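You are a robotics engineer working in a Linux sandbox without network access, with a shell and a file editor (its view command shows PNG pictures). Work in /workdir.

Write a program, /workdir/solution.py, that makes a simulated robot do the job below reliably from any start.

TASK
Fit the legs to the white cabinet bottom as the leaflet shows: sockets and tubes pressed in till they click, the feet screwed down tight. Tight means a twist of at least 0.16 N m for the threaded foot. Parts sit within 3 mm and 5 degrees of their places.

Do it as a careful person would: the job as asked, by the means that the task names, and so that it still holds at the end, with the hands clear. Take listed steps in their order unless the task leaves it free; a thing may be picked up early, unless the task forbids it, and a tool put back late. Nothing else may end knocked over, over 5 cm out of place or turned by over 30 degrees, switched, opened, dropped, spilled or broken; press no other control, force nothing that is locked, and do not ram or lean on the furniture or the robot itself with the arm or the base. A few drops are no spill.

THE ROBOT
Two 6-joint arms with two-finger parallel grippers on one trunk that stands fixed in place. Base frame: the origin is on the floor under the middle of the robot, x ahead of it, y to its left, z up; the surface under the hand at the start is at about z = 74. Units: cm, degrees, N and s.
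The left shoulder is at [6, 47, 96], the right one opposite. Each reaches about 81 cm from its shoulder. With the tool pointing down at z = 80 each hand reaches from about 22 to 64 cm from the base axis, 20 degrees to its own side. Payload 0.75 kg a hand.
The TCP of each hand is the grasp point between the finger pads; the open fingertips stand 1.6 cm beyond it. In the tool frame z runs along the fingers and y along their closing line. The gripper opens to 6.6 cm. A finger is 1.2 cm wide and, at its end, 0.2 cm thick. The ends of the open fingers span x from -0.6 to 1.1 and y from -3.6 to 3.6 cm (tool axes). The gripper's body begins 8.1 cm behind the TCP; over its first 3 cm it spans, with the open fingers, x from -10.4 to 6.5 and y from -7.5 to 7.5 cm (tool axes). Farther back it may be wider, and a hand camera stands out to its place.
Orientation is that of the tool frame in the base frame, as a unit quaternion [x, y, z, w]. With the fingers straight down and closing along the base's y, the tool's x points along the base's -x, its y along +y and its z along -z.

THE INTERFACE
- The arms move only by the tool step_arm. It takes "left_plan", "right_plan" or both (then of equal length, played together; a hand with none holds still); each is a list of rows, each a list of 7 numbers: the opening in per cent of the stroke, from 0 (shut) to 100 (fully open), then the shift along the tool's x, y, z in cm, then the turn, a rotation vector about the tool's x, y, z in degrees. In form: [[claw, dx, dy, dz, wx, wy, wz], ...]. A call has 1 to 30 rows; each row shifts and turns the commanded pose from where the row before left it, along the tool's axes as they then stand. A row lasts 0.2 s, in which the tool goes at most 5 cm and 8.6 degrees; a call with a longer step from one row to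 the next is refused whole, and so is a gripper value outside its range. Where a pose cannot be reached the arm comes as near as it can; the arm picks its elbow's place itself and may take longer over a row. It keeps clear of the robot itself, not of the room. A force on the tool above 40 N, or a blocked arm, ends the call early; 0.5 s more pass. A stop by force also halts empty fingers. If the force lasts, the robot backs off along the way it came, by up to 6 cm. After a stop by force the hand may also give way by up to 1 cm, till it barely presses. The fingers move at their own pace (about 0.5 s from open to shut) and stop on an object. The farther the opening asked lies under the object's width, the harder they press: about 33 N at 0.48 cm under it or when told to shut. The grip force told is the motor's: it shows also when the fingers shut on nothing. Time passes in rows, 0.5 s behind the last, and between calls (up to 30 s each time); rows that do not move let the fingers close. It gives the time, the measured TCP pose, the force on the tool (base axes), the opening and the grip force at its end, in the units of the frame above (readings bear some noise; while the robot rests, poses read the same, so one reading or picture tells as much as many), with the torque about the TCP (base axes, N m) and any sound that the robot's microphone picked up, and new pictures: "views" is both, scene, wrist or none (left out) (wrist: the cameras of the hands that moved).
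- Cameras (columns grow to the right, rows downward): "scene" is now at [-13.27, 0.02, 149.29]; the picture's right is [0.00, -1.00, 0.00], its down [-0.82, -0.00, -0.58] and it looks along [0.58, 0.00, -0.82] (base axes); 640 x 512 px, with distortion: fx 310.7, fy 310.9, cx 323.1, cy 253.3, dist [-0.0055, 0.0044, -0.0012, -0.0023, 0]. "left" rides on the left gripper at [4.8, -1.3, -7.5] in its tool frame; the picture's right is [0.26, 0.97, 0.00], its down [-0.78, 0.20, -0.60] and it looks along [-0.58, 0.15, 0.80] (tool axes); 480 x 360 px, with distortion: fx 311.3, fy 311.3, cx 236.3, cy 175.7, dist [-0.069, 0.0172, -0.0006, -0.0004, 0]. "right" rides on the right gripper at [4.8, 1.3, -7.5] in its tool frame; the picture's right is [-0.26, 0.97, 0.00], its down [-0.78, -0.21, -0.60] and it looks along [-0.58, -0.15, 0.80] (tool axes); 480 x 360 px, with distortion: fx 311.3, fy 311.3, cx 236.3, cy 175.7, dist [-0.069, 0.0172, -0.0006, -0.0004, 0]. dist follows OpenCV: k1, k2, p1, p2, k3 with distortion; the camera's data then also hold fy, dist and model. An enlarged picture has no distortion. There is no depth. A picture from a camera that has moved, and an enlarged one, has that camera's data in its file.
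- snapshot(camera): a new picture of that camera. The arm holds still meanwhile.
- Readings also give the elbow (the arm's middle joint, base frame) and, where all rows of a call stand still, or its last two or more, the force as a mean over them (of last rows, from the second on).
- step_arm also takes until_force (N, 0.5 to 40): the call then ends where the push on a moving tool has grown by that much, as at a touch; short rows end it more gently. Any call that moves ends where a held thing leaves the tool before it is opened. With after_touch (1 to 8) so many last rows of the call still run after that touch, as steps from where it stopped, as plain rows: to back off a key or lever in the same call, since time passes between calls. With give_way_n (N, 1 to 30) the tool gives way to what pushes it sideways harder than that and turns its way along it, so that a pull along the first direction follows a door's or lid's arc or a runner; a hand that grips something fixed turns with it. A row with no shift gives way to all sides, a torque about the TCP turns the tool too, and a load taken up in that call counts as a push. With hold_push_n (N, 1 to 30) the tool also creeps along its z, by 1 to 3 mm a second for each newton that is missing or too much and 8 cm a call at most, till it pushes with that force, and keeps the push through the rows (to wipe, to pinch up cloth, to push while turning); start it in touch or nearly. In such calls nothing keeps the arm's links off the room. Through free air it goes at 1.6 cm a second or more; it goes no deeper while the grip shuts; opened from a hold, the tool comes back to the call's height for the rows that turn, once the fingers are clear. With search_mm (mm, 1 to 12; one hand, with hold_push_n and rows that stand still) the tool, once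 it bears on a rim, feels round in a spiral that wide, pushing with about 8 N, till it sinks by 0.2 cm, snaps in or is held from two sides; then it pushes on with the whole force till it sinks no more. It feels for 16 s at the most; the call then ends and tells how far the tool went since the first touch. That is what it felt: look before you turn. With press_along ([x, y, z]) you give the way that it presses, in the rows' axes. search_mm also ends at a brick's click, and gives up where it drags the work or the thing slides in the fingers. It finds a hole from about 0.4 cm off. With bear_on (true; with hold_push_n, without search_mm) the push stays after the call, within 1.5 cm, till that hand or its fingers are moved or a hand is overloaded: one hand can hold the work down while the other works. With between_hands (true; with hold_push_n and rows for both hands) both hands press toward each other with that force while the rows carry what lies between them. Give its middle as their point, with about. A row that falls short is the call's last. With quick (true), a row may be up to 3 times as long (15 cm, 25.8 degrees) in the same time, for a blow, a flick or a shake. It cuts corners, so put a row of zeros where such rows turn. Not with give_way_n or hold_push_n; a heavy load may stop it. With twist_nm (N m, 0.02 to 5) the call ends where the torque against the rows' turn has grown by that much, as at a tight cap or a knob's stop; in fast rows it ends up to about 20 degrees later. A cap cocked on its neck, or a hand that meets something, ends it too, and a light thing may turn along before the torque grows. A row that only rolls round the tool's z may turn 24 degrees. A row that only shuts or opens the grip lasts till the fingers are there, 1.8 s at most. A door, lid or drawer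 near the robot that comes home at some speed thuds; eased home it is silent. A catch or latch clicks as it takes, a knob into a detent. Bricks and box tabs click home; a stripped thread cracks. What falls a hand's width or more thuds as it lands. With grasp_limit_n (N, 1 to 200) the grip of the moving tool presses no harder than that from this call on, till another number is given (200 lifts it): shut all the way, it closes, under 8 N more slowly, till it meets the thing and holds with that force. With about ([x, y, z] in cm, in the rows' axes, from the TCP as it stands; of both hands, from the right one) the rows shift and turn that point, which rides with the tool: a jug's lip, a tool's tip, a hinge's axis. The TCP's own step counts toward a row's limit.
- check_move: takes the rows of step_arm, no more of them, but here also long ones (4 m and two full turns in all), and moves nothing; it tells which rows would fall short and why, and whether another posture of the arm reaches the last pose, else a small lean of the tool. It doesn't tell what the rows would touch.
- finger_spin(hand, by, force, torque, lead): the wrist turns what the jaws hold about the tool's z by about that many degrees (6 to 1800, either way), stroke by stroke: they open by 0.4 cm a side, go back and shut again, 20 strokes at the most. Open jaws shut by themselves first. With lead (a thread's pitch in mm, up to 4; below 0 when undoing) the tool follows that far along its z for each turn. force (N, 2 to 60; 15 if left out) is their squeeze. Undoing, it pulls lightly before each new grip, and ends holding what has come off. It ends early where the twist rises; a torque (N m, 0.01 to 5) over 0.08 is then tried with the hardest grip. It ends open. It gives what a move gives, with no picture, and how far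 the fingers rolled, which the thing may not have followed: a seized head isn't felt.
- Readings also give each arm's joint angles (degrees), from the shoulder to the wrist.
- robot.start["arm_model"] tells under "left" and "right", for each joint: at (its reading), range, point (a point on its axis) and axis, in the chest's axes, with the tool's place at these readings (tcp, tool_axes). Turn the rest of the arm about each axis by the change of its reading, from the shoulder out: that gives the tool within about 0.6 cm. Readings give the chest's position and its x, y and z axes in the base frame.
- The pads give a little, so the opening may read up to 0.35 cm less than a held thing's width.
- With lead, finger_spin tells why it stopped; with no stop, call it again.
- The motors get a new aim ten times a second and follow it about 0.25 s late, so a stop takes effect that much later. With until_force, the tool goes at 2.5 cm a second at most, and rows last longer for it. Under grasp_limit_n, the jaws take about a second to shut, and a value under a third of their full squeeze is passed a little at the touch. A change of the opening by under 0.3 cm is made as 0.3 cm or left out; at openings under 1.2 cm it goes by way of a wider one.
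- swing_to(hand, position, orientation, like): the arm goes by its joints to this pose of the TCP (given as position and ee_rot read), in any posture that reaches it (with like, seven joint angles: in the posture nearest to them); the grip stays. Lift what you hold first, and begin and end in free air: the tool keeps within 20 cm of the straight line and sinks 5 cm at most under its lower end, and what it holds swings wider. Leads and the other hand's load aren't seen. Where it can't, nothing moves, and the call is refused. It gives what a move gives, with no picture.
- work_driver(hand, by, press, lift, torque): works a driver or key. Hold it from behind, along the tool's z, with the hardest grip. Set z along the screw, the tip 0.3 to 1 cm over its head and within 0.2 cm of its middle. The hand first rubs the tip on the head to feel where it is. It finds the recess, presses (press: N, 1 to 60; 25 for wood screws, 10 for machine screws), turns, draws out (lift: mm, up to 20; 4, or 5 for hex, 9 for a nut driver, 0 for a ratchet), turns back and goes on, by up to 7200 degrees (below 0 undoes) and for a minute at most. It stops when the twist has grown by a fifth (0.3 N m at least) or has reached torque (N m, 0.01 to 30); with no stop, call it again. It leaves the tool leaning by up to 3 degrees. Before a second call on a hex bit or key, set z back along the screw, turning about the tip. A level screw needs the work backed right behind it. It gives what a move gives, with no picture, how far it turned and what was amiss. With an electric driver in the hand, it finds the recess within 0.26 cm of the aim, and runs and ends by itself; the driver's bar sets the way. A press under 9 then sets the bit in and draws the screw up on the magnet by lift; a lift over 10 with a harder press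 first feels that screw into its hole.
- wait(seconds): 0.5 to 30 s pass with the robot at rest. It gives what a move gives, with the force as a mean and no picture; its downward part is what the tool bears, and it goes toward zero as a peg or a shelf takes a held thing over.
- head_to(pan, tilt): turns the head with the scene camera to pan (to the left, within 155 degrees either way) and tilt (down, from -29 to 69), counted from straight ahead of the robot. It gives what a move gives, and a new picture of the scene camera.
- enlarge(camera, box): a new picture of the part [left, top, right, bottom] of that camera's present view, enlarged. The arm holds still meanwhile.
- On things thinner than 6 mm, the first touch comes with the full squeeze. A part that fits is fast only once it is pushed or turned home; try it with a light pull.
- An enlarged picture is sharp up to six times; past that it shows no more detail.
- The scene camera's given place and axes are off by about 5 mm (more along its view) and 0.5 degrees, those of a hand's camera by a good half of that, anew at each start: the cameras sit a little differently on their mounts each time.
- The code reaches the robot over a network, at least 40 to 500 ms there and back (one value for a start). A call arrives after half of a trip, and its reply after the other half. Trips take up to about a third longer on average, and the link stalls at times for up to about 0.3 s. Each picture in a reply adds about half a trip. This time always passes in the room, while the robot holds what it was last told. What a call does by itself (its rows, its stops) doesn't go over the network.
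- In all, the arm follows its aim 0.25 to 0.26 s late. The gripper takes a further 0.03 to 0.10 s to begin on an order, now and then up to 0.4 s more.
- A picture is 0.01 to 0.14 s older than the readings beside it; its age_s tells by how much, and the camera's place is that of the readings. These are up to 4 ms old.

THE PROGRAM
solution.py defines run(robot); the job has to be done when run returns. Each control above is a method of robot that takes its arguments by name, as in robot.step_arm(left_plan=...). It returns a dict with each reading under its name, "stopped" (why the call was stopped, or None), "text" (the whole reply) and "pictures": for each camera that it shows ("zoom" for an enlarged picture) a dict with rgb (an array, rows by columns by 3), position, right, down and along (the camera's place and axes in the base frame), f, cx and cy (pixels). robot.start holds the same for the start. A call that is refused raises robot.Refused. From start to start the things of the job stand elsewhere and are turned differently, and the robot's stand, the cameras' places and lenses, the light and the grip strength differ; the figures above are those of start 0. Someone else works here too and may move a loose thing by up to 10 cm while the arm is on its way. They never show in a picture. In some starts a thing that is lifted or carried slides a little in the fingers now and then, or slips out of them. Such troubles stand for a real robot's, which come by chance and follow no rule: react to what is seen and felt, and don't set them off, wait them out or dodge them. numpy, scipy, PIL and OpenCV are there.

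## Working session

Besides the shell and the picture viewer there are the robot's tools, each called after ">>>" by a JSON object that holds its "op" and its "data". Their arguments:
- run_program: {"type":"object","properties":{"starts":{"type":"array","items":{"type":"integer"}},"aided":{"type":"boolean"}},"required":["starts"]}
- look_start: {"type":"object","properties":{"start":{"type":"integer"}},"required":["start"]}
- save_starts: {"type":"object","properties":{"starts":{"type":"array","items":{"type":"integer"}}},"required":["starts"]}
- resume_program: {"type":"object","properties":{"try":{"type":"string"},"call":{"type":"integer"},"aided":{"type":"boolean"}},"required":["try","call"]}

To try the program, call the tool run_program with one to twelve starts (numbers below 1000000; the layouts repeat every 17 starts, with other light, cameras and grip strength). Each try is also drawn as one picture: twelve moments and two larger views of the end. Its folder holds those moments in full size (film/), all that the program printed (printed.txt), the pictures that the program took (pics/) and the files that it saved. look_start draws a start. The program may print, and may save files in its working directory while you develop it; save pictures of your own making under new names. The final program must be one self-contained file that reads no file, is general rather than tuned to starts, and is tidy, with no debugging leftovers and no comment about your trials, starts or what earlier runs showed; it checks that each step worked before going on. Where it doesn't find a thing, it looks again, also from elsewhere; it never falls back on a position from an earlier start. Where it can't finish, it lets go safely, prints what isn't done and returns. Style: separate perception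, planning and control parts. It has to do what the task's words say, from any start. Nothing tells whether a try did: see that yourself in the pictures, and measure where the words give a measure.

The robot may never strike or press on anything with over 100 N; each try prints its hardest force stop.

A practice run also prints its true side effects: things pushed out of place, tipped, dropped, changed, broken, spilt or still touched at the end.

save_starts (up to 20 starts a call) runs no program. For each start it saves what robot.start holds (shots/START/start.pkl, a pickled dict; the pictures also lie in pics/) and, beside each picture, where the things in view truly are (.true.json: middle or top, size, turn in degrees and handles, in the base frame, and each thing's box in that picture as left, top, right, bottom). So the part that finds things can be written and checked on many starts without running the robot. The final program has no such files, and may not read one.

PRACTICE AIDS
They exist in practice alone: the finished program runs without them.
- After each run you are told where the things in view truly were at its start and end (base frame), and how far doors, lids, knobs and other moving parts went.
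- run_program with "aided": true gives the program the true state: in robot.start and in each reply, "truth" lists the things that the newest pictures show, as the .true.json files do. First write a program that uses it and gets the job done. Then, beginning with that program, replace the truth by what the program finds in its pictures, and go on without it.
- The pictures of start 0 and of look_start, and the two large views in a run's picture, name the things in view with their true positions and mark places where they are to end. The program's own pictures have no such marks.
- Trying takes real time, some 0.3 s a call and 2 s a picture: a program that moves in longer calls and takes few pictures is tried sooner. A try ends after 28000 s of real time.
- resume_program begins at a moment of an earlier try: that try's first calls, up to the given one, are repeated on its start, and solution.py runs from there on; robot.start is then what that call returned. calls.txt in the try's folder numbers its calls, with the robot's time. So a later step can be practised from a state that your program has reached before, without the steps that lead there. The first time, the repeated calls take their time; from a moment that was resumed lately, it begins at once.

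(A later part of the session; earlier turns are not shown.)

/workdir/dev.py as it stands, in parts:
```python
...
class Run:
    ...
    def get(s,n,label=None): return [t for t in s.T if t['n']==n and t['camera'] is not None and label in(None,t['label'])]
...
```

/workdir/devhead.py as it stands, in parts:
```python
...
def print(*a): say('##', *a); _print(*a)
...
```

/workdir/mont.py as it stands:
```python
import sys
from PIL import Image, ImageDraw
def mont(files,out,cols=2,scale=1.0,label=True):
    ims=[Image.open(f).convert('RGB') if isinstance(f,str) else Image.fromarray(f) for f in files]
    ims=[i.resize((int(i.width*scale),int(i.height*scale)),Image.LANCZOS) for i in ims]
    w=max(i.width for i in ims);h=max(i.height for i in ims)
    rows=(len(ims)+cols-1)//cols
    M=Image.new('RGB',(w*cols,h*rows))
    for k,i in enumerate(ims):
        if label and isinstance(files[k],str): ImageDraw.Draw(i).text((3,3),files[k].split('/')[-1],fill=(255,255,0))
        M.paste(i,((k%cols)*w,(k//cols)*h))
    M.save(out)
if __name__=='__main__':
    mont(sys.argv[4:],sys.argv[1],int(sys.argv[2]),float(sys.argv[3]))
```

```bash
cd /workdir && cat src/15_things.py src/39_eyes.py src/17_hand.py
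```

```text
# ======================================================================================
# The things of the job (cm)
# ======================================================================================

TABLE = 74.0
PANEL_THICKNESS, BOARD_THICKNESS = 1.8, 2.7
SITES = [(x, y) for x in (-9.0, 9.0) for y in (-7.8, 7.8)]
PEG_SPREAD = 2.6

PANEL = slab(14, 12, PANEL_THICKNESS, [(x + s * PEG_SPREAD, y, 0.49) for x, y in SITES for s in (-1, 1)])
BOARD = slab(10, 13, BOARD_THICKNESS, [])


def socket_shape():
    lines = outline(3.32, 2.12, 0.5)
    lines += [((-3.32, y, z), (3.32, y, z)) for y in (-2.3, 2.3) for z in (0.18, 0.32)]
    lines += [((x, -2.12, z), (x, 2.12, z)) for x in (-3.5, 3.5) for z in (0.18, 0.32)]
    lines += [((s * 2.1, y, 1.5), (s * 3.32, y, 0.5)) for s in (-1, 1) for y in (-0.1, 0.1)]
    plate = Block([(s * x, t * y, z) for s in (-1, 1) for t in (-1, 1)
                   for x, y, z in ((3.32, 2.12, 0), (3.5, 2.3, 0.18), (3.5, 2.3, 0.32), (3.32, 2.12, 0.5))])
    ribs = [Block([(s * x, y, z) for y in (-0.1, 0.1) for x, z in ((2.0, 0.5), (2.0, 1.55), (3.32, 0.5))])
            for s in (-1, 1)]
    pegs = [Round(0.45, -1.2, 0, at=(s * PEG_SPREAD, 0)) for s in (-1, 1)]
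    return Shape([Round(2.1, 0.5, 2.7, 1.87, 0.5), plate] + ribs + pegs, lines,
                 [(0, 0, 2.7, 2.1), (0, 0, 2.7, 1.87), (0, 0, 0.5, 2.1)],
                 [(0, 0, 2.1, 0.5, 2.7)] + [(s * PEG_SPREAD, 0, 0.45, -1.1, 0) for s in (-1, 1)])


def tube_shape():
    rings = ((8, 1.71), (8, 1.45), (5.78, 1.42), (2.71, 1.9), (2.5, 1.9), (0.2, 1.71), (0, 1.46))
    return Shape([Round(1.71, 0.2, 8, 1.45, 5.75), Round(1.46, 0, 0.2), Round(1.9, 2.5, 2.71)], [],
                 [(0, 0, z, r) for z, r in rings],
                 [(0, 0, 1.71, 0.2, 2.5), (0, 0, 1.71, 2.71, 8)])


def foot_shape():
    rings = ((1.5, 2.37), (1.35, 2.5), (0.14, 2.5), (0, 2.36), (0, 1.36), (-1.5, 1.18))
    return Shape([Round(2.5, 0.14, 1.35), Round(2.36, 0, 1.5), Round(1.36, -1.3, 0), Round(1.18, -1.5, 0)], [],
                 [(0, 0, z, r) for z, r in rings], [(0, 0, 2.5, 0.14, 1.35), (0, 0, 1.36, -1.3, 0)])


@dataclass(eq=False)
class Kind:
    """A kind of part. Its z is its axis, pointing up when it is fitted; its first solid is where it is held."""
    name: str
    shape: Shape
    tones: tuple        # its least and greatest brightness, as against the table's
    rests: list         # the ways it can lie, as turns about its x and its y
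    holds: tuple        # heights on its axis at which it can be pinched
    seat: float         # its height over the panel when fitted
    sunk: float         # how deep its origin stands in its hole in a board
    entry: float        # its height over its seat as it begins to go in
    play: float         # its height over its seat when it lies in its place but is not yet fast
    lying: float        # its tilt when it lies on its side
    slant: float        # the most that the hand may lean while putting it in
    round: bool = True

    @property
    def width(self):
        return 2 * self.shape.solids[0].radius

    @cached_property
    def middle(self):
        return (self.shape.corners.min(0) + self.shape.corners.max(0)) / 2

    @cached_property
    def inner(self):
        """Points spread through the part."""
        corners = self.shape.corners
        points = np.random.default_rng(0).uniform(corners.min(0), corners.max(0), (600, 3))
        return points[self.shape.distance(points) < 0][:70]

    @cached_property
    def attitudes(self):
        """Its ways of lying, at every heading."""
        found = []
        for about_x, about_y in self.rests:
            span = 360 if about_x % 180 or about_y else 15 if self.round else 180
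            found += [turn("z", yaw) @ turn("x", about_x) @ turn("y", about_y) for yaw in range(0, span, 15)]
        return found

    def at(self, middle, attitude):
        return Thing(self.shape, shift(middle) @ pose(attitude[:3, :3]) @ shift(-self.middle), self)


SOCKET = Kind("socket", socket_shape(), (0.0, 0.7),
              [(0, 0), (0, 15), (15, 0), (31, 0), (60, 0), (94, 0), (180, 0), (0, 70), (0, 118)],
              (1.8, 2.5), seat=0.0, sunk=0.0, entry=1.2, play=0.2, lying=94, slant=36, round=False)
TUBE = Kind("tube", tube_shape(), (0.2, 2.0), [(0, 0), (92, 0), (180, 0)],
            (6.3, 7.2, 4.4), seat=0.5, sunk=1.8, entry=2.2, play=0.1, lying=92, slant=52)
FOOT = Kind("foot", foot_shape(), (0.0, 1.3), [(0, 0), (22, 0), (51, 0), (90, 0), (180, 0)],
            (0.85, 1.25), seat=8.5, sunk=0.0, entry=1.5, play=1.2, lying=51, slant=48)
KINDS = (SOCKET, TUBE, FOOT)


@dataclass(eq=False)
class Thing:
    shape: Shape
    pose: np.ndarray
    kind: Kind = None

    @property
    def middle(self):
        return apply(self.pose, self.kind.middle) if self.kind else self.pose[:3, 3]

    @cached_property
    def corners(self):
        return apply(self.pose, self.shape.corners)

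    @property
    def tilt(self):
        return angle(self.pose[:3, 2], UP)

    def moved(self, d):
        """The thing nudged about its middle."""
        about = shift(self.middle)
        return Thing(self.shape, nudge(about, d) @ inverse(about) @ self.pose, self.kind)

    def flipped(self):
        """The part the other way up, with its body where it was."""
        body = self.shape.solids[0]
        return part(self.kind, self.pose @ shift(0, 0, body.low + body.high) @ turn("x", 180))

    def covers(self, point, margin=0.0):
        """Whether the point lies over this slab."""
        return np.all(np.abs(apply(inverse(self.pose), point)[..., :2]) < self.shape.corners.max(0)[:2] + margin, -1)

    def distance(self, points):
        return self.shape.distance(apply(inverse(self.pose), points))


def part(kind, T):
    return Thing(kind.shape, T, kind)


@dataclass
class Table:
    edges: list

    def inside(self, points):
        """How far these points lie inside the table's edges."""
        return np.min([limit - points @ normal for normal, limit in self.edges], axis=0)


@dataclass
class World:
    """What is known of the table. `legs` holds, for each site on the panel, the parts that are fast there."""
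    table: Table
    leaflet: list
    panel: Thing
    boards: list
    home: np.ndarray
    parts: list = field(default_factory=list)
    legs: dict = field(default_factory=lambda: {site: [] for site in SITES})
    pending: tuple = None               # the site whose next part lies in its place but is not yet fast
    handled: tuple = (0.0, 0.0)         # the site at which the panel was last worked on

    def panel_seen(self, panel):
        """Takes the panel's new pose. Where someone else has moved it, that is where it belongs."""
        spot = (*self.handled, 0)
        if length(apply(panel.pose, spot) - apply(self.panel.pose, spot)) > 2.5:
            self.home = nudge(self.home, level(offset(self.panel.pose, panel.pose)[[0, 1, 5]]))
        self.panel = panel

    @property
    def slabs(self):
        return [self.panel] + self.boards

    def seat(self, site, kind):
        return self.panel.pose @ shift(*site, kind.seat)

    def in_site(self, thing, site):
        """Whether the part stands in this site, fast or not."""
        miss = (inverse(self.seat(site, thing.kind)) @ thing.pose)[:3, 3]
        return length(miss[:2]) < 0.5 and miss[2] < thing.kind.play + 0.7 and thing.tilt < 8

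    def next_kind(self, site):
        return KINDS[len(self.legs[site])]

    def fitted(self):
        return [part(kind, self.seat(site, kind)) for site, kinds in self.legs.items() for kind in kinds]

    def placed(self):
        """The pending part, if there is one."""
        kinds = [self.next_kind(self.pending)] if self.pending else []
        return [part(kind, self.seat(self.pending, kind) @ shift(0, 0, kind.play)) for kind in kinds]

    def perched(self):
        """The loose parts that lie on a leg."""
        return [p for p in self.parts if p.corners[:, 2].min() > self.panel.middle[2] + 0.3
                and any(length((p.middle - leg.middle)[:2]) < 3.5 for leg in self.fitted())]

    def things(self, *but):
        return self.slabs + self.leaflet + self.fitted() + self.placed() + [p for p in self.parts if p not in but]

    def loose(self, kind):
        return [p for p in self.parts if p.kind is kind]

    def missing(self, kind):
        return sum(kind not in kinds for kinds in self.legs.values())

    def open_sites(self, kind):
        return [site for site, kinds in self.legs.items() if len(kinds) == KINDS.index(kind)]
class Eyes:
    """Takes pictures, and keeps the world up to date with what they show."""

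    def __init__(self, robot):
        self.robot, self.world = robot, None
        self.error = np.zeros(6)        # of the scene camera's told pose
        self.boxes = []
        self.doubted = []               # parts that a closer look did not bear out

    # ---- the scene camera

    def turn_head(self, tilt):
        view = Picture.of(self.robot.head_to(pan=0, tilt=tilt)["pictures"]["scene"])
        top, bottom = view.project([(82, 0, TABLE), (16, 0, TABLE)])[:, 1]
        left, right = view.project([(30, 66, TABLE), (30, -66, TABLE)])[:, 0].clip(0, view.size[0] - 1)
        width = 1.25 * (bottom - top)
        self.boxes = [[int(u), int(top), int(u + width), int(bottom)] for u in np.linspace(left, right - width, 3)]

    def tiles(self):
        return [Picture.of(self.robot.enlarge(camera="scene", box=box)["pictures"]["zoom"]) for box in self.boxes]

    def overview(self, tiles):
        return Overview([Picture(t.rgb, t.focal, t.centre, nudge(t.camera, self.error)) for t in tiles])

    def first_look(self):
        """Finds the table and what stands on it; None if the panel does not show."""
        for tilt in (52, 48, 56):
            self.turn_head(tilt)
            tiles, self.error = self.tiles(), np.zeros(6)
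            for refining in (True, True, False):
                overview = self.overview(tiles)
                panel, boards = overview.panel(), overview.boards()
                if panel and refining:
                    self.error += camera_error(overview.picture, [panel] + boards)
            if panel:
                self.world = World(overview.table([panel] + boards), overview.leaflet(panel), panel, boards, panel.pose)
                self.note_parts(overview)
                return self.world
        return None

    def survey(self, parts=True):
        """Looks at the table again; False if the panel does not show."""
        overview = self.overview(self.tiles())
        world = self.world
        panel = overview.again(world.panel, TABLE + PANEL_THICKNESS, overview.white, world.fitted() + world.placed())
        if panel is None:
            return False
        world.panel_seen(panel)
        if parts:
            world.boards = [overview.again(b, TABLE + BOARD_THICKNESS, overview.brown) or b for b in world.boards]
            world.leaflet = overview.leaflet(panel) or world.leaflet
            self.note_parts(overview, world.perched())
        return True

    def note_parts(self, overview, kept=(), least=0.3):
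        """Takes the loose parts that this overview shows, beside those that are kept."""
        world = self.world
        finder = PartFinder(overview, world.slabs, world.leaflet + world.fitted() + world.placed() + list(kept),
                            world.table)
        found = finder.find([p for p in world.parts if p not in kept])

        def belief(thing):
            return finder.scores[thing] - 0.3 * sum(
                other.kind is thing.kind and length(other.middle - thing.middle) < 1.5 for other in self.doubted)

        found = list(kept) + sorted((thing for thing in found if belief(thing) > least), key=belief, reverse=True)
        world.parts = [p for kind in KINDS for p in [p for p in found if p.kind is kind][:world.missing(kind)]]
        trace("survey", parts=[(p.kind.name, p.pose, finder.scores.get(p)) for p in found], panel=world.panel.pose)  #DEV

    # ---- the hands' cameras

    def calibrate(self, arm):
        """Teaches the arm where its camera truly stands now; False if the picture does not tell."""
        picture, world = arm.look(), self.world
        screens = fingers(arm.gap, arm.tool) + world.parts + world.fitted()
        camera, fit = camera_pose(picture, world.slabs, screens, 1 if len(arm.cal.views) > 2 else 4)
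        say(f"   view {fit.score:.2f} n {fit.count} miss {offset(picture.camera, camera)}")  #DEV
        if fit.score > 0.45:
            arm.cal.learn(arm.q, camera, fit.information)
        return fit.score > 0.45

    def scan(self, arm):
        """Adds the loose parts that this hand's camera shows."""
        picture = tidied(arm.look(), fingers(arm.gap, arm.tool), self.world)
        self.note_parts(Overview([picture]), self.world.parts, 0.8)

    def part(self, arm, expected):
        """The loose part under the hand, as it truly lies; None if it is not there."""
        world = self.world
        screens = fingers(arm.gap, arm.tool) + [t for t in world.things(expected)
                                                if t.distance(expected.middle) < 8]
        picture = arm.look()
        seen, score = find_part(picture, expected, screens, world.slabs)
        for kind in KINDS if score < 0.55 else ():
            other, better = find_part(picture, kind.at(expected.middle, expected.pose), screens, world.slabs)
            if better > max(score + 0.1, 0.55) and len(world.loose(kind)) < world.missing(kind):
                seen, score = other, better
        trace("part", picture, [seen], screens, expected=expected.pose, kind=expected.kind.name)  #DEV
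        say(f"   part {score:.2f} at {seen.middle} tilt {seen.tilt:.0f} off {seen.middle - expected.middle}")  #DEV
        if score < 0.45 or length(seen.middle - expected.middle) > 3:
            self.doubted.append(expected)
            world.parts.remove(expected)
            return None
        world.parts[world.parts.index(expected)] = seen
        return seen

    def load(self, arm, picture):
        """Notes how the part lies in the hand; False if it does not show there."""
        expected = part(arm.load.kind, arm.tool @ arm.load.pose)
        seen, score = find_held(picture, expected, arm.tool, fingers(arm.gap, arm.tool))
        trace("held", picture, [seen], fingers(arm.gap, arm.tool), expected=expected.pose, kind=seen.kind.name)  #DEV
        say(f"   held {score:.2f} gap {arm.gap} moved {offset(arm.load.pose, inverse(arm.tool) @ seen.pose)}")  #DEV
        if score > 0.35:
            arm.load = part(seen.kind, inverse(arm.tool) @ seen.pose)
        return score > 0.35

    def panel(self, arm, picture, site, lately=False):
        """Notes where the panel lies as this hand sees it, which it may have done lately; False if it does not show."""
        world = self.world
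        screens = fingers(arm.gap, arm.tool) + world.parts + world.placed() + ([arm.carried] if arm.load else [])
        things, centre = [world.panel] + world.fitted(), apply(world.panel.pose, (*site, 0))
        motion, score = find_panel(picture, things, centre, screens, search=not lately)
        if score is None:
            return lately
        if lately and score < 0.6:
            motion, score = max([(motion, score + 0.03), find_panel(picture, things, centre, screens, search=True)],
                                key=lambda pair: pair[1])
        say(f"   panel {score:.2f} moved {offset(world.seat(site, SOCKET), motion @ world.seat(site, SOCKET))}")  #DEV
        trace("panel", picture, [Thing(t.shape, motion @ t.pose, t.kind) for t in things], screens)  #DEV
        if score > 0.5:
            world.panel = Thing(PANEL, motion @ world.panel.pose)
        return score > 0.5

    def height(self, arm, picture, site, kind):
        """How high over its seat the part in this site stands; None if none stands in it the right way up."""
        seat, screens = self.world.seat(site, kind), fingers(arm.gap, arm.tool)
        doubt = [0.06, 0.06, 0.4, 2, 2, 2]
        fits = [fit_thing(picture, part(kind, seat @ shift(0, 0, z)), doubt, screens)
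                for z in (0, kind.play / 2, kind.play, kind.entry)]
        seen, score = max(fits, key=lambda pair: pair[1])
        flipped = fit_thing(picture, seen.flipped(), doubt, screens)[0]
        upright = evidence(picture, flipped, screens) < 1.08 * evidence(picture, seen, screens)
        trace("height", picture, [seen], screens)  #DEV
        say(f"   height {score:.2f} miss {(inverse(seat) @ seen.pose)[:3, 3]} tilt {seen.tilt:.1f} upright {upright}")  #DEV
        return seen.pose[2, 3] - seat[2, 3] if score > 0.42 and upright and self.world.in_site(seen, site) else None

    def stray(self, arm, site, kind):
        """Takes a part that lies on this site, but not as it should, for a loose one."""
        world = self.world
        world.pending = None
        world.parts.append(part(kind, world.seat(site, kind) @ shift(0, 0, kind.entry)))
        seen = self.part(arm, world.parts[-1])
        if seen and seen.kind is kind and world.in_site(seen, site):
            world.parts.remove(seen)
            world.pending = site
# ======================================================================================
# The hand (tool frame, cm)
# ======================================================================================

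STROKE = 6.6
PINCH = np.array([0.2, 0.0, 0.7])       # where a part's axis is held between the pads

# A finger's sections: z, least and greatest x, and how far its two faces lie outside the gap.
FINGER = np.array([(1.55, -0.35, 0.85, 0.0, 0.18), (-1.0, -1.25, 1.35, 0.05, 1.33), (-3.5, -2.15, 1.9, 0.45, 2.45),
                   (-4.8, -2.7, 2.8, 0.6, 2.8), (-7.0, -2.7, 2.8, 0.6, 2.8)])

# Balls that hold the rail, the camera, the motor's housing and the wrist, with room to spare: x, y, z, radius.
BODY = np.array([(x, y, -8.7, 2.3) for x in (-2.0, 1.4) for y in (-6.2, -3, 0, 3, 6.2)]
                + [(4.9, y, -8.1, 2.1) for y in (-1.3, 1.3)] + [(3.5, 0, -11, 3.2)]
                + [(x, 0, z, 3.2) for x in (-5.5, -9.0) for z in (-11.2, -13)]
                + [(0, 0, z, 4.8) for z in (-13, -16.5, -20)])

# The robot's deck and shoulders (base frame), from which its arms keep away by themselves, with room to spare.
ROBOT = [Thing(Shape([solid]), np.eye(4)) for solid in (
    Block.box((-30, 19), (-80, 80), (0, 86)), Round(13, 0, 102, at=(6, 47)), Round(13, 0, 102, at=(6, -47)))]


def finger_points(gap, side, heights):
    sections = np.array([np.interp(heights, FINGER[::-1, 0], column[::-1]) for column in FINGER.T]).T
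    return np.array([(x, side * (gap / 2 + y), z) for z, low, high, inner, outer in sections
                     for x in (low, (low + high) / 2, high) for y in (inner, outer)])


def fingers(gap, tool):
    return [Thing(Shape([Block(finger_points(gap, side, FINGER[:, 0]))]), tool) for side in (-1, 1)]


@cache
def hand_balls(gap):
    points = np.vstack([finger_points(gap, side, (1.55, 0.9, 0.2, -0.7, -1.9, -3.3, -4.8, -6.5)) for side in (-1, 1)])
    return np.vstack([np.c_[points, np.zeros(len(points))], BODY])


def room(poses, balls, things, floor=TABLE, within=3.0):
    """For each pose, the least distance of the balls that ride on it from the table and the things."""
    points = apply(poses, balls[:, :3]).reshape(-1, 3)
    radii = np.resize(balls[:, 3], len(points))
    gaps = points[:, 2] - floor - radii
    low, high = (points - radii[:, None] - within).T.copy(), (points + radii[:, None] + within).T.copy()
    for thing in things:
        least, most = thing.corners.min(0), thing.corners.max(0)
        near = np.flatnonzero((low[1] < most[1]) & (high[1] > least[1]) & (low[2] < most[2])
                              & (low[0] < most[0]) & (high[0] > least[0]))
        gaps[near] = np.minimum(gaps[near], thing.distance(points[near]) - radii[near])
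    return gaps.reshape(poses.shape[:-2] + (len(balls),)).min(-1).clip(max=within)
```

```bash
cd /workdir && cat dev.py tr.py show.py devhead.py; sed -n 1,140p runs/023_start23/dev.txt | cut -c1-200
```

```text
import glob,json,pickle,os,sys,time
for _f in sorted(glob.glob('/workdir/src/[0-9]*.py')): exec(compile(open(_f).read(),_f,'exec'))
from mont import mont
def say(*a): print(*a)
def trace(*a,**k): pass
np.set_printoptions(precision=2,suppress=True,linewidth=200)
def load(f):
    raw=json.load(open(f.replace('.png','.json'))); raw['rgb']=cv2.imread(f)[...,::-1]
    return Picture.of(raw)
def draw(pic,sights,x,scale=1,gamma=1.0):
    im=np.ascontiguousarray(cv2.resize((255*(pic.rgb/255)**gamma).astype(np.uint8),None,fx=scale,fy=scale,interpolation=cv2.INTER_CUBIC))
    for s in sights:
        _,px,_=s.samples(x); sup=s.support(x)
        for p,w in zip(px,sup):
            cv2.circle(im,tuple(np.round(((p+.5)*scale-.5)*16).astype(int)),int(10*scale**.5),(0,255,0) if w>.4 else (255,0,0),-1,cv2.LINE_AA,4)
    return im
def toolpose(r,h): return pose(Rotation.from_quat(r[h+'_ee_rot']).as_matrix(),r[h+'_position'])
def q6(r,h): return np.array(r[h+'_joint angles'])[[0,1,3,4,5,6]]
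def pics_of(run):
    """log entries with their picture files attached"""
    L=pickle.load(open(run+'/log.pkl','rb'))
    files={c:sorted(glob.glob(f'{run}/pics/*_{c}.png'),key=lambda f:int(os.path.basename(f).split('_')[0])) for c in ('left','right','scene','zoom')}
    for name,kw,r in L:
        for c,p in (r.get('pictures') or {}).items():
            p['file']=files[c].pop(0) if files[c] else None
    return L
def qfine(K,r,h,told=None,mount=None):
    q=q6(r,h).astype(float); T=toolpose(r,h); w=np.r_[[1/.006]*3,[1/.04]*3]
    if told is not None: T=pose((told@inverse(mount))[:3,:3],T[:3,3]); w[3:]=1/.01
    J=K.jacobian(q).copy(); J[:3]*=np.pi/180
    A=np.vstack([J*w[:,None],np.eye(6)/.03]); b=np.r_[offset(K.tool(q),T)*w,np.zeros(6)]
    return q+np.linalg.lstsq(A,b,rcond=None)[0]
def calibs():
    D=pickle.load(open('/workdir/cal1.pkl','rb')); out={}
    for run,(st,rows) in D.items():
        for h in ('left','right'):
            K=Kinematics(st['arm_model'][h],np.array([0,0,96.]))
            rr=[r for r in rows if r['h']==h and r['score']>.55]
            Ms=[inverse(toolpose(r['r'],h))@r['told'] for r in rr]
            M=pose(Rotation.from_matrix([m[:3,:3] for m in Ms]).mean().as_matrix(),np.mean([m[:3,3] for m in Ms],0))
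            C=Calibration(K,M); qs=[qfine(K,r['r'],h,r['told'],M) for r in rr]
            W=[np.linalg.cholesky(np.linalg.inv(np.linalg.inv(r['info'])+np.diag([.02]*3+[.04]*3)**2)).T for r in rr]
            res=lambda x:np.concatenate([w@offset(C.camera(q,x),r['true']) for w,q,r in zip(W,qs,rr)]+[x/C.DOUBT])
            C.x=least_squares(res,C.x,loss='soft_l1').x; out[int(run.split('start')[1]),h]=C
    return out
def all_truth(d):
    n=int(d.split('start')[1]); out={}
    for f in glob.glob(f'/workdir/shots/{n%17}/pics/*.true.json'):
        for t in json.load(open(f))['things']: out[t['name'],tuple(t['centre'])]=t
    for t in pickle.load(open(d+'/log.pkl','rb'))[0][2].get('truth',[]): out[t['name'],tuple(t['centre'])]=t
    return list(out.values())
def mosaic(d): return overhead([load(f) for f in sorted(glob.glob(d+'/pics/*zoom.png'))[:4]])
RUNS=[glob.glob(f'/workdir/runs/01[6789]_start{n}')[0] for n in range(17,51)]
def tiles_of(d): return [load(f) for f in sorted(glob.glob(d+'/pics/*zoom.png'))[:4]]
def first_look(d):
    tiles=tiles_of(d)
    for it in range(2):
        O=Overview(tiles); P=O.panel(); B=O.boards(); e=camera_error(O.picture,[P]+B)
        for t in tiles: t.camera=nudge(t.camera,e)
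    O=Overview(tiles); return O,O.panel(),O.boards(),tiles
class FakeRobot:
    def __init__(s,d):
        s.start=pickle.load(open(d+'/log.pkl','rb'))[0][2]
        for c,p in s.start['pictures'].items(): p['rgb']=np.zeros((8,8,3),np.uint8)
def offline(d):
    f=d+'/world.pkl'
    if not os.path.exists(f):
        O,P,B,tiles=first_look(d); tab=O.table([P]+B); lf=O.leaflet(P); parts=PartFinder(O,[P]+B,lf,tab).find()
        pickle.dump((tab.edges,[l.shape.corners for l in lf],P.pose,[b.pose for b in B],[(KINDS.index(p.kind),p.pose) for p in parts]),open(f,'wb'))
    e,lf,P,B,parts=pickle.load(open(f,'rb'))
    W=World(Table(e),[Thing(Shape([Block(l)]),np.eye(4)) for l in lf],Thing(PANEL,P),[Thing(BOARD,b) for b in B],P,[part(KINDS[k],T) for k,T in parts])
    r=FakeRobot(d); return W,[Arm(r,h) for h in ('left','right')]
KN={k.name:k for k in KINDS}
def thing_of(n,T):
    if isinstance(n,np.ndarray): return Thing(Shape([Block(n)]),T)
    if n in KN: return part(KN[n],T)
    return Thing(BOARD if n=='board' else PANEL,T)
class Run:
    def __init__(s,d):
        d=str(d)
        if not d.startswith('runs'): a,b=d.split(':'); d=f'runs/{int(a):03d}_start{b}'
        s.d=d; s.L=pics_of(d); s.T=pickle.load(open(d+'/trace.pkl','rb'))
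    def pic(s,t):
        p=load(list(s.L[t['n']][2]['pictures'].values())[0]['file']); p.camera=t['camera']; return p
    def get(s,n,label=None): return [t for t in s.T if t['n']==n and t['camera'] is not None and label in(None,t['label'])]
    def show(s,n,scale=1,gamma=.6,label=None):
        ts=s.get(n,label); p=s.pic(ts[0]); S=[]
        for t in ts:
            th=[thing_of(*a) for a in t['things']]
            S+=[sight_of(p,a,lambda x:x,[thing_of(*b) for b in t['screens']]+[b for b in th[1:] if b is not a],7) for a in th]
        return draw(p,S,np.zeros(6),scale,gamma)
    def truth(s,n): return s.L[n][2].get('truth',[])
def aims_of(R):
    """per call: (index, hand, q before, q after, aim before, aim after, rows)"""
    st=R.L[0][2]; K={h:Kinematics(st['arm_model'][h],np.array(st['chest position'])) for h in ('left','right')}
    T={}; q={}; out=[]
    for i,(name,kw,r) in enumerate(R.L):
        for h in K:
            if h+'_position' not in r: continue
            qn=qfine(K[h],r,h)
            if name=='swing_to' and kw['hand']==h: T[h]=pose(Rotation.from_quat(kw['orientation']).as_matrix(),kw['position'])
            elif name=='step_arm' and h+'_plan' in kw and T.get(h) is not None:
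                a0=K[h].joints(T[h])
                for row in kw[h+'_plan']: T[h]=T[h]@pose(spin(row[4:]),row[1:4])
                if r['stopped'] or any('out of reach' in k for k in r): T[h]=None
                else: out.append((i,h,q[h],qn,a0,K[h].joints(T[h]),len(kw[h+'_plan'])))
            q[h]=qn
    return out
from dev import *
R=Run(sys.argv[1]); a,b=int(sys.argv[2]),int(sys.argv[3]); name=sys.argv[4] if len(sys.argv)>4 else 'foot'
for i in range(a,b+1):
    n,kw,r=R.L[i]
    h='left' if 'left_plan' in kw else 'right' if 'right_plan' in kw else kw.get('hand')
    rows=kw.get(f'{h}_plan',[])
    s=f"{i} {r.get('time')} {n} {h} rows {len(rows)} claw {rows[0][0] if rows else 0:.0f} { {k:v for k,v in kw.items() if 'plan' not in k and k in('grasp_limit_n','twist_nm')} }"
    if h and 'refused' not in r: s+=f" p {r[h+'_position']} q6 {r[h+'_joint angles'][6]} gap {r[h+'_finger_gap']} gf {r[h+'_finger_force']} F {r[h+'_force']} M {r[h+'_wrist_torque']}"
    print(s, r.get('heard') or '', (r.get('stopped') or '')[:50])
    t=[(t['centre'],t.get('turn')) for t in r.get('truth',[]) if name in t['name'] and 'board' not in t['name']]
    if t and r.get('pictures'): print('      ',t)
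from dev import *
ims=[]
for a in sys.argv[3:]:
    if ':' in a: R=Run(a)
    else: ims.append(R.show(int(a),float(sys.argv[2])))
mont(ims,'v/a.png',int(sys.argv[1]))
import pickle, time, traceback
np.set_printoptions(precision=2, suppress=True, linewidth=200)
DEV = dict(robot=None, trace=[], setbacks=0, n=0)
def now():
    for _, _, r in DEV['robot'].log[::-1]:
        if 'time' in r: return r['time']
def say(*a):
    if DEV['robot']: DEV.setdefault('out', open('dev.txt', 'a')).write(f"{len(DEV['robot'].log)-1:4d} {now():6.0f} " + ' '.join(map(str, a)) + '\n'); DEV['out'].flush()
_print = print
def print(*a): say('##', *a); _print(*a)
def setback():
    DEV['setbacks'] += 1
    if DEV['setbacks'] > MAX_SETBACKS: raise SystemExit('too many setbacks')
def trace(label, picture=None, things=(), screens=(), **data):
    if not DEV['robot']: return
    n = len(DEV['robot'].log) - 1
    DEV['trace'].append(dict(n=n, label=label, camera=picture and picture.camera, things=[(t.kind and t.kind.name, t.pose) for t in things],
                             screens=[(t.kind.name if t.kind else 'panel' if t.shape is PANEL else 'board' if t.shape is BOARD else t.shape.corners, t.pose) for t in screens], **data))
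_run = run
def run(robot):
    DEV['robot'] = robot = Logged(robot); t0 = time.time()
    try: _run(robot)
    except SystemExit as e: print(e)
    except Exception: print(traceback.format_exc())
    finally:
        robot.save(); pickle.dump(DEV['trace'], open('trace.pkl', 'wb')); print('real', round(time.time() - t0), 'sim', now())
  10     34    view 0.79 n 488 miss [ 0.37  0.91 -0.06 -0.46 -0.86 -6.85]
  12     40    view 0.53 n 201 miss [ 0.14 -0.16  0.17  0.16  0.23  0.18]
  14     45    view 0.68 n 405 miss [ 0.04  0.05 -0.08 -0.39  0.1  -0.04]
  16     49    view 0.74 n 540 miss [-0.01  0.01 -0.01 -0.07 -0.03 -0.  ]
  18     53    view 0.52 n 178 miss [-0.13 -0.02 -0.02  0.07 -0.12 -0.08]
  20     60    view 0.69 n 242 miss [-0.04 -0.01 -0.03  0.12 -0.16 -0.01]
  22     65    view 0.61 n 179 miss [ 0.03  0.   -0.04 -0.06 -0.04 -0.1 ]
  24     70    view 0.66 n 204 miss [-0.03 -0.01 -0.    0.01 -0.06 -0.  ]
  26     74    view 0.71 n 206 miss [-0.07 -0.03 -0.04  0.05 -0.09 -0.01]
  31     80    slab 1.81 moved [0. 0. 0. 0. 0. 0.]
  31     80 left cal [-0.51  0.18  0.01  0.69  0.09 -7.36 -0.31  0.2   0.04  0.04 -0.23  0.33 -0.13  0.03 -0.19 -0.12  0.04]
  33     92    view 0.74 n 408 miss [-0.2  -0.05  0.78  2.9   3.32 -0.06]
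  35     98    view 0.63 n 278 miss [ 0.36 -0.31  0.08 -0.36 -0.09 -0.08]
  37    103    view 0.81 n 327 miss [ 0.07 -0.2   0.01  0.25 -0.14  0.03]
  39    108    view 0.74 n 289 miss [ 0.09 -0.08 -0.03  0.02  0.12  0.09]
  41    114    view 0.72 n 318 miss [ 0.03 -0.02  0.03  0.09  0.05  0.  ]
  43    119    view 0.67 n 388 miss [ 0.15 -0.17 -0.05  0.18  0.25  0.09]
  45    123    view 0.79 n 504 miss [-0.06 -0.06 -0.02  0.11 -0.08 -0.02]
  47    127    view 0.68 n 269 miss [-0.07  0.12  0.03 -0.12 -0.14 -0.13]
  49    131    view 0.74 n 507 miss [-0.03 -0.01 -0.01  0.07 -0.05  0.  ]
  54    138    slab 1.81 moved [ 0. -0.  0.  0.  0.  0.]
  54    138 right cal [-0.96  0.12 -0.52  4.21  0.41 -0.93  0.   -0.31 -0.04  0.18  0.07  0.27  0.23 -0.18 -0.03  0.   -0.02]
  54    138 socket at [44.04 39.08 75.94] tilt 31 to (9.0, -7.8) by left cost 2.3
  57    150    part 0.72 at [44.15 39.12 75.85] tilt 31 off [ 0.11  0.03 -0.09]
  57    150    pick cost 2.5 lean 28 roll [0. 0. 0.] opening 6.0
  59    154    at grasp [ 0.13 -0.01  0.14  0.26 -0.39 -0.14] F [2.9 1.2 4. ]
  62    159    held 0.72 gap 4.08 moved [ 0.04  0.03 -0.12 -0.08  0.44 -0.33]
  67    172    held 0.70 gap 4.08 moved [-0.   -0.   -0.    0.09 -0.04  0.03]
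  67    172    panel 0.86 moved [ 0.04 -0.   -0.   -0.   -0.    0.02]
  67    172    place (9.0, -7.8) cost 2.1
  69    174    held 0.71 gap 4.08 moved [-0.    0.    0.   -0.04  0.01 -0.01]
  69    174    panel 0.86 moved [-0.02 -0.    0.01 -0.    0.    0.01]
  70    176      down [0.03 0.1  1.75] bias [-0.02 -0.06  0.12]
  71    177      down [-0.06 -0.01  1.49] bias [ 0.02 -0.05  0.16]
  72    178      down [-0.05 -0.05  1.28] bias [ 0.05 -0.02  0.18]
  72    178    near [-0.05 -0.05  1.28]
  73    180    probe [ 0.09 -0.18  1.21] F [-10.4  12.7   6.5]
  75    182    held 0.72 gap 4.07 moved [ 0.13 -0.01 -0.13  0.89  2.23 -3.65]
  75    182    panel 0.27 moved [-0.94 -0.94  0.03 -0.01  0.03 -1.04]
  75    182 ## the panel is not where it was seen
  79    189    held 0.74 gap 4.07 moved [ 0.    0.   -0.01 -0.    0.02 -0.07]
  81    192    put [ 0.01 -0.08 -0.    0.01 -0.18  0.24] F [ 5.7 -7.  11.5]
  90    207    slab 1.81 moved [-1.36 -4.46 -0.01  0.    0.    0.69]
  90    207    slab 1.44 moved [-0.15 -0.8   0.    0.    0.   -2.48]
  90    207 socket at [49.88  8.01 75.96] tilt 0 to (9.0, -7.8) by left cost 3.6
  92    224    part 0.71 at [49.92  8.   75.94] tilt 0 off [ 0.03 -0.01 -0.02]
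  92    224    pick cost 3.6 lean 20 roll [0. 0. 0.] opening 6.0
  94    228    at grasp [-0.06  0.03  0.12  0.1  -0.01  0.01] F [-9.7  8.9  3.6]
  97    233    held 0.69 gap 4.08 moved [-0.03  0.03  0.08 -0.15 -0.28 -0.02]
 101    239    held 0.65 gap 4.08 moved [-0.01 -0.    0.02  0.07  0.07  0.08]
 101    239    panel 0.88 moved [ 0.02 -0.    0.03 -0.    0.   -0.  ]
 101    239    place (9.0, -7.8) cost 3.3
 103    242    held 0.67 gap 4.08 moved [ 0.    0.   -0.01  0.05  0.   -0.05]
 103    242    panel 0.85 moved [ 0.01 -0.   -0.   -0.   -0.   -0.01]
 104    244      down [-0.   -0.    1.95] bias [0.   0.   0.01]
 105    245      down [-0.04  0.04  1.45] bias [ 0.02 -0.02  0.08]
 106    246      down [-0.06  0.1   1.06] bias [ 0.06 -0.09  0.22]
 106    246    near [-0.06  0.1   1.06]
 107    248    probe [0.   0.   0.63] F [-12.7  19.5   2.1]
 108    249    in [-0.01 -0.1   0.12] F [ 2.6 -3.8  4.1]
 109    250    press 6 [-0.35  0.16  2.53] F [-3.4  3.6 11.9]
 110    252    press 12 [-0.48  0.25  2.53] F [ 5.9 -6.3 12.9]
 111    253    press 17 [-0.66  0.4   2.51] F [-1.6  5.7 17.6]
 112    254    press 21 [-0.82  0.5   2.49] F [-3.1  8.7 20.6]
 113    256    press 25 [-0.84  0.52  2.49] F [10.2 -9.6 24.8]
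 114    257    press 28 [-1.02  0.67  2.42] F [-5.4 12.9 24.3]
 115    258    ! snap None
 115    258    press 31 [-1.08  0.7   2.21] F [ 15.1 -18.   30.8]
 116    259    ! None stopped in row 2 (left hand): the force on the tool passed its limit at 40 N (the readings are from after the stop); the commanded pose is now the measured one
 116    259 ## socket 1 is fast
 117    262    slide [ 0.56  0.35  0.02  0.17 -0.16  1.13] F [ 13.7 -20.  -10.3]
 118    263    slide [-0.02  0.12  0.01 -0.15 -0.24  0.24] F [ 14.  -21.8 -10.5]
 123    271    panel 0.79 moved [-0.59  0.36 -0.03 -0.03  0.04  2.05]
 123    271    height 0.71 miss [-0.  0.  0.] tilt 0.0 upright True
 131    284    slab 1.87 moved [-0.05  0.01 -0.    0.03 -0.04 -0.08]
 131    284 socket at [37.88 -5.06 77.8 ] tilt 1 to (-9.0, -7.8) by right cost 4.1
 135    302    part 0.49 at [38.86 -5.2  77.29] tilt 7 off [ 0.98 -0.14 -0.51]
 135    302    pick cost 4.9 lean 25 roll [0. 0. 0.] opening 6.0
 137    309    at grasp [ 0.15  0.02  0.03  0.13 -0.16 -0.27] F [-4.9 -8.2  2.7]
 140    314    held 0.63 gap 3.97 moved [-0.76  0.12  0.56 -1.99 -7.77 -1.71]
 144    320    held 0.62 gap 3.95 moved [-0.2  -0.07 -0.08  1.22 -5.14  1.66]
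 144    320    panel 0.05 moved [-1.32  0.91 -0.03  0.03  0.02 -2.54]
 145    323    ! None stopped in row 5 (right hand): the force on the tool passed its limit at 40 N (the readings are from after the stop); the commanded pose is now the measured one
 145    323 ## the right arm was stopped: stopped in row 5 (right hand): the force on the tool passed its limit at 40 N (the readings are from after the stop); the commanded pose is now the measured o
 149    330    ! None stopped in row 6 (right hand): the force on the tool passed its limit at 40 N (the readings are from after the stop); the commanded pose is now the measured one
 149    330 ## the right arm was stopped: stopped in row 6 (right hand): the force on the tool passed its limit at 40 N (the readings are from after the stop); the commanded pose is now the measured o
 153    337    ! None stopped in row 6 (right hand): the force on the tool passed its limit at 40 N (the readings are from after the stop); the commanded pose is now the measured one
 153    337 ## the right arm was stopped: stopped in row 6 (right hand): the force on the tool passed its limit at 40 N (the readings are from after the stop); the commanded pose is now the measured o
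 157    345    ! None stopped in row 6 (right hand): the force on the tool passed its limit at 40 N (the readings are from after the stop); the commanded pose is now the measured one
 157    345 ## the right arm was stopped: stopped in row 6 (right hand): the force on the tool passed its limit at 40 N (the readings are from after the stop); the commanded pose is now the measured o
 160    345    slab 1.01 moved [ 4.58  4.85  0.    0.    0.   -1.58]
 160    345    slab 0.86 moved [-0.1  -1.03  0.    0.    0.    0.2 ]
 160    345 socket at [60.37 12.73 75.91] tilt 31 to (-9.0, -7.8) by left cost inf
 160    345 ## no socket can be brought to its place
 166    387    held 0.56 gap 3.95 moved [-0.04 -0.3   0.64  6.22  1.77  3.94]
 168    391    put [-0.49  0.33 -1.04 -0.42  0.84  0.56] F [-15.6 -11.1   0.7]
 177    406    slab 1.77 moved [16.32 -7.18  0.    0.    0.    2.66]
 177    406 socket at [60.39 12.73 75.91] tilt 31 to (-9.0, -7.8) by left cost inf
 177    406 ## no socket can be brought to its place
 180    406    slab 1.76 moved [ 0. -0.  0.  0.  0. -0.]
 180    406 socket at [60.39 12.73 75.91] tilt 31 to (-9.0, -7.8) by left cost inf
 180    406 ## no socket can be brought to its place
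 183    406    slab 1.77 moved [ 0. -0.  0.  0.  0. -0.]
 183    406 socket at [60.39 12.73 75.92] tilt 31 to (-9.0, -7.8) by left cost inf
 183    406 ## no socket can be brought to its place
 186    406    slab 1.77 moved [-0.  0.  0.  0.  0. -0.]
 186    406 socket at [60.39 12.73 75.91] tilt 31 to (-9.0, -7.8) by left cost inf
 186    406 ## no socket can be brought to its place
 189    406    slab 1.76 moved [ 0. -0.  0.  0.  0.  0.]
 189    406 socket at [60.39 12.73 75.92] tilt 31 to (-9.0, -7.8) by left cost inf
 189    406 ## no socket can be brought to its place
 189    406 ## too many setbacks
 189    406 ## real 844 sim 405.6
```

View /workdir/runs/023_start23/film.png

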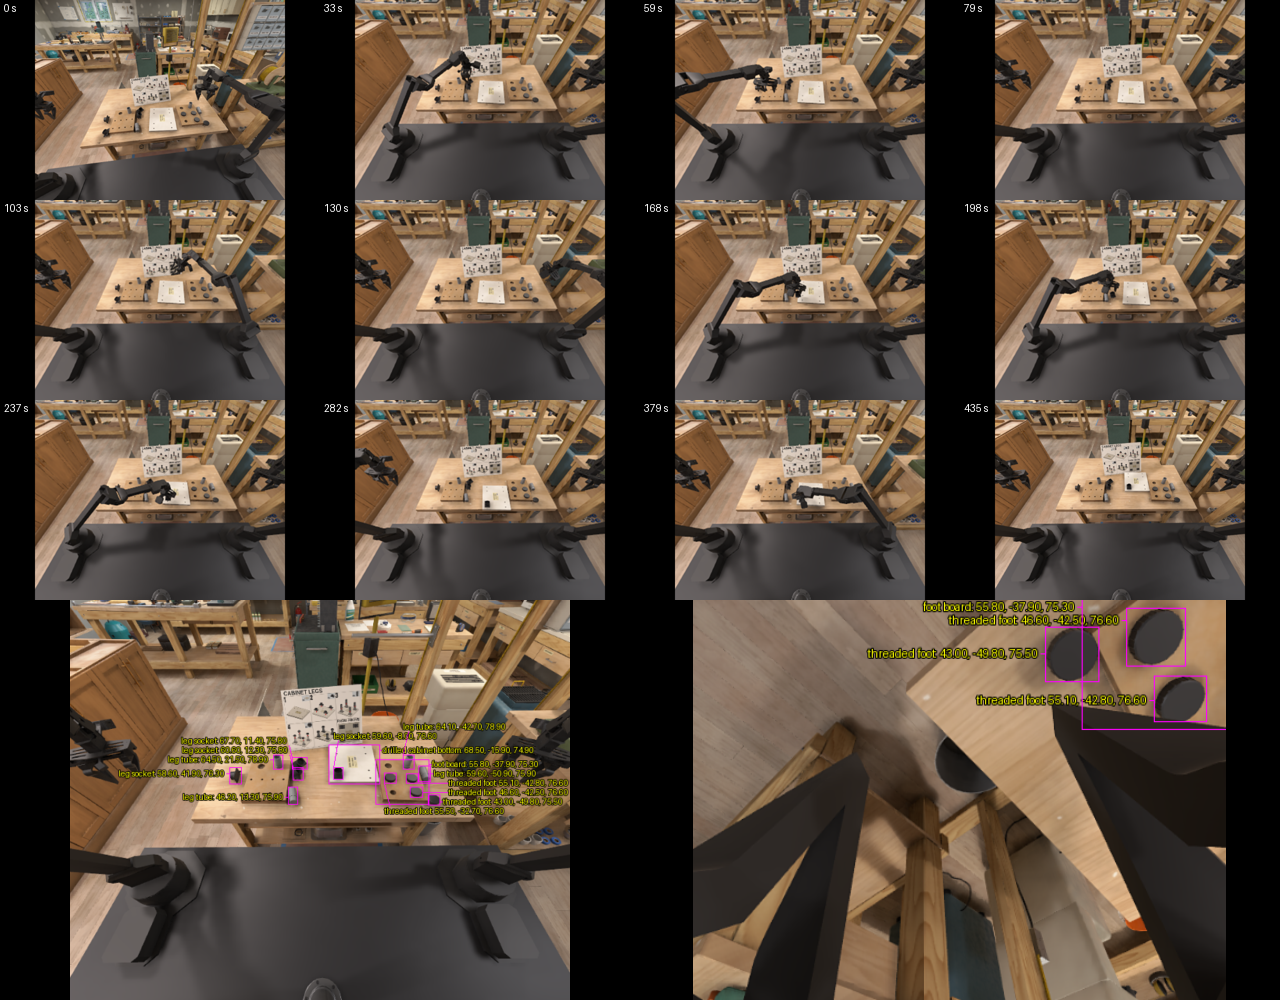

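```bash
cd /workdir && cat > tt.py <<'E'
from dev import *
R=Run(sys.argv[1]); a,b=int(sys.argv[2]),int(sys.argv[3]); names=sys.argv[4:]
last={}
for i in range(a,b+1):
    n,kw,r=R.L[i]
    if not r.get('pictures'): continue
    out=[]
    for t in r.get('truth',[]):
        if any(k in t['name'] for k in names):
            key=(t['name'],tuple(t['centre']),t.get('yaw'),t.get('tilt'))
            if key not in last: out.append(f"{t['name'][-12:]} {t['centre']} yaw {t.get('yaw')} tilt {t.get('tilt')}")
            last[key]=1
    if out: print(i,r.get('time'),'; '.join(out))
E
python3 tt.py 23:23 0 140 bottom socket; python3 tr.py 23:23 69 76 zzz | cut -c1-220
```

```text
0 0.0 binet bottom [54.4, -9.8, 74.9] yaw -4.0 tilt 0; leg socket [58.6, 41.9, 76.3] yaw 1.0 tilt 95; leg socket [60.6, 12.3, 75.8] yaw 4.0 tilt 31; leg socket [44.4, 38.8, 75.8] yaw 1.0 tilt 31; leg socket [67.7, 11.4, 75.8] yaw 137.0 tilt 31
10 34.0 socket board [56.0, 26.0, 75.3] yaw -90.0 tilt 0
62 159.3 leg socket [44.2, 38.8, 79.0] yaw 1.0 tilt 31
67 171.5 leg socket [43.0, -0.6, 80.3] yaw 176.0 tilt 0
69 174.3 leg socket [46.1, -1.3, 79.2] yaw 176.0 tilt 0
75 182.5 binet bottom [53.1, -14.3, 74.9] yaw -3.0 tilt 0; leg socket [46.2, -1.6, 79.3] yaw 180.0 tilt 3
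79 189.2 leg socket [50.2, 7.8, 79.2] yaw -165.0 tilt 0
88 None leg socket [50.0, 7.6, 76.0] yaw -165.0 tilt 0
97 232.8 leg socket [50.1, 7.6, 79.1] yaw -165.0 tilt 0
101 239.4 leg socket [41.4, -6.2, 80.1] yaw 176.0 tilt 0
103 242.2 leg socket [44.6, -5.9, 79.2] yaw 176.0 tilt 0
123 271.3 binet bottom [47.7, -13.5, 74.9] yaw -2.0 tilt 0; leg socket [38.9, -5.4, 76.6] yaw 179.0 tilt 0
140 313.6 binet bottom [47.5, -13.7, 76.2] yaw 0.0 tilt 5; leg socket [38.7, -5.9, 78.8] yaw 180.0 tilt 5
69 174.3 step_arm left rows 1 claw 0 {} p [45.76, -1.23, 80.83] q6 -155.4 gap 4.08 gf 33.0 F [-14.6, 18.6, 0.7] M [-0.2, -0.21, 0.0]  
70 175.9 step_arm left rows 2 claw 0 {} p [45.77, -1.22, 79.94] q6 -155.4 gap 4.08 gf 33.0 F [-0.5, 1.3, 3.1] M [0.18, 0.21, 0.02]  
71 177.0 step_arm left rows 1 claw 0 {} p [45.68, -1.34, 79.68] q6 -155.2 gap 4.08 gf 33.0 F [10.4, -11.4, 0.1] M [0.19, 0.23, -0.03]  
72 178.1 step_arm left rows 1 claw 0 {} p [45.68, -1.37, 79.47] q6 -155.2 gap 4.08 gf 33.0 F [9.5, -10.9, 0.4] M [0.19, 0.22, -0.01]  
73 179.5 step_arm left rows 2 claw 0 {} p [45.81, -1.48, 79.39] q6 -155.0 gap 4.08 gf 32.8 F [-10.4, 12.7, 6.5] M [-0.03, 0.2, -0.06]  
74 181.4 step_arm left rows 4 claw 0 {} p [45.84, -1.54, 80.75] q6 -155.0 gap 4.07 gf 32.9 F [0.4, -1.1, -5.0] M [-0.2, -0.15, 0.01]  
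75 182.5 step_arm left rows 1 claw 0 {} p [45.85, -1.51, 80.81] q6 -155.0 gap 4.07 gf 33.1 F [-1.2, 0.6, -5.7] M [-0.18, -0.18, 0.01]  
76 184.6 step_arm left rows 2 claw 0 {} p [45.64, -1.18, 85.45] q6 -155.2 gap 4.07 gf 33.0 F [14.5, -18.3, -1.5] M [-0.14, -0.17, -0.02]  
```

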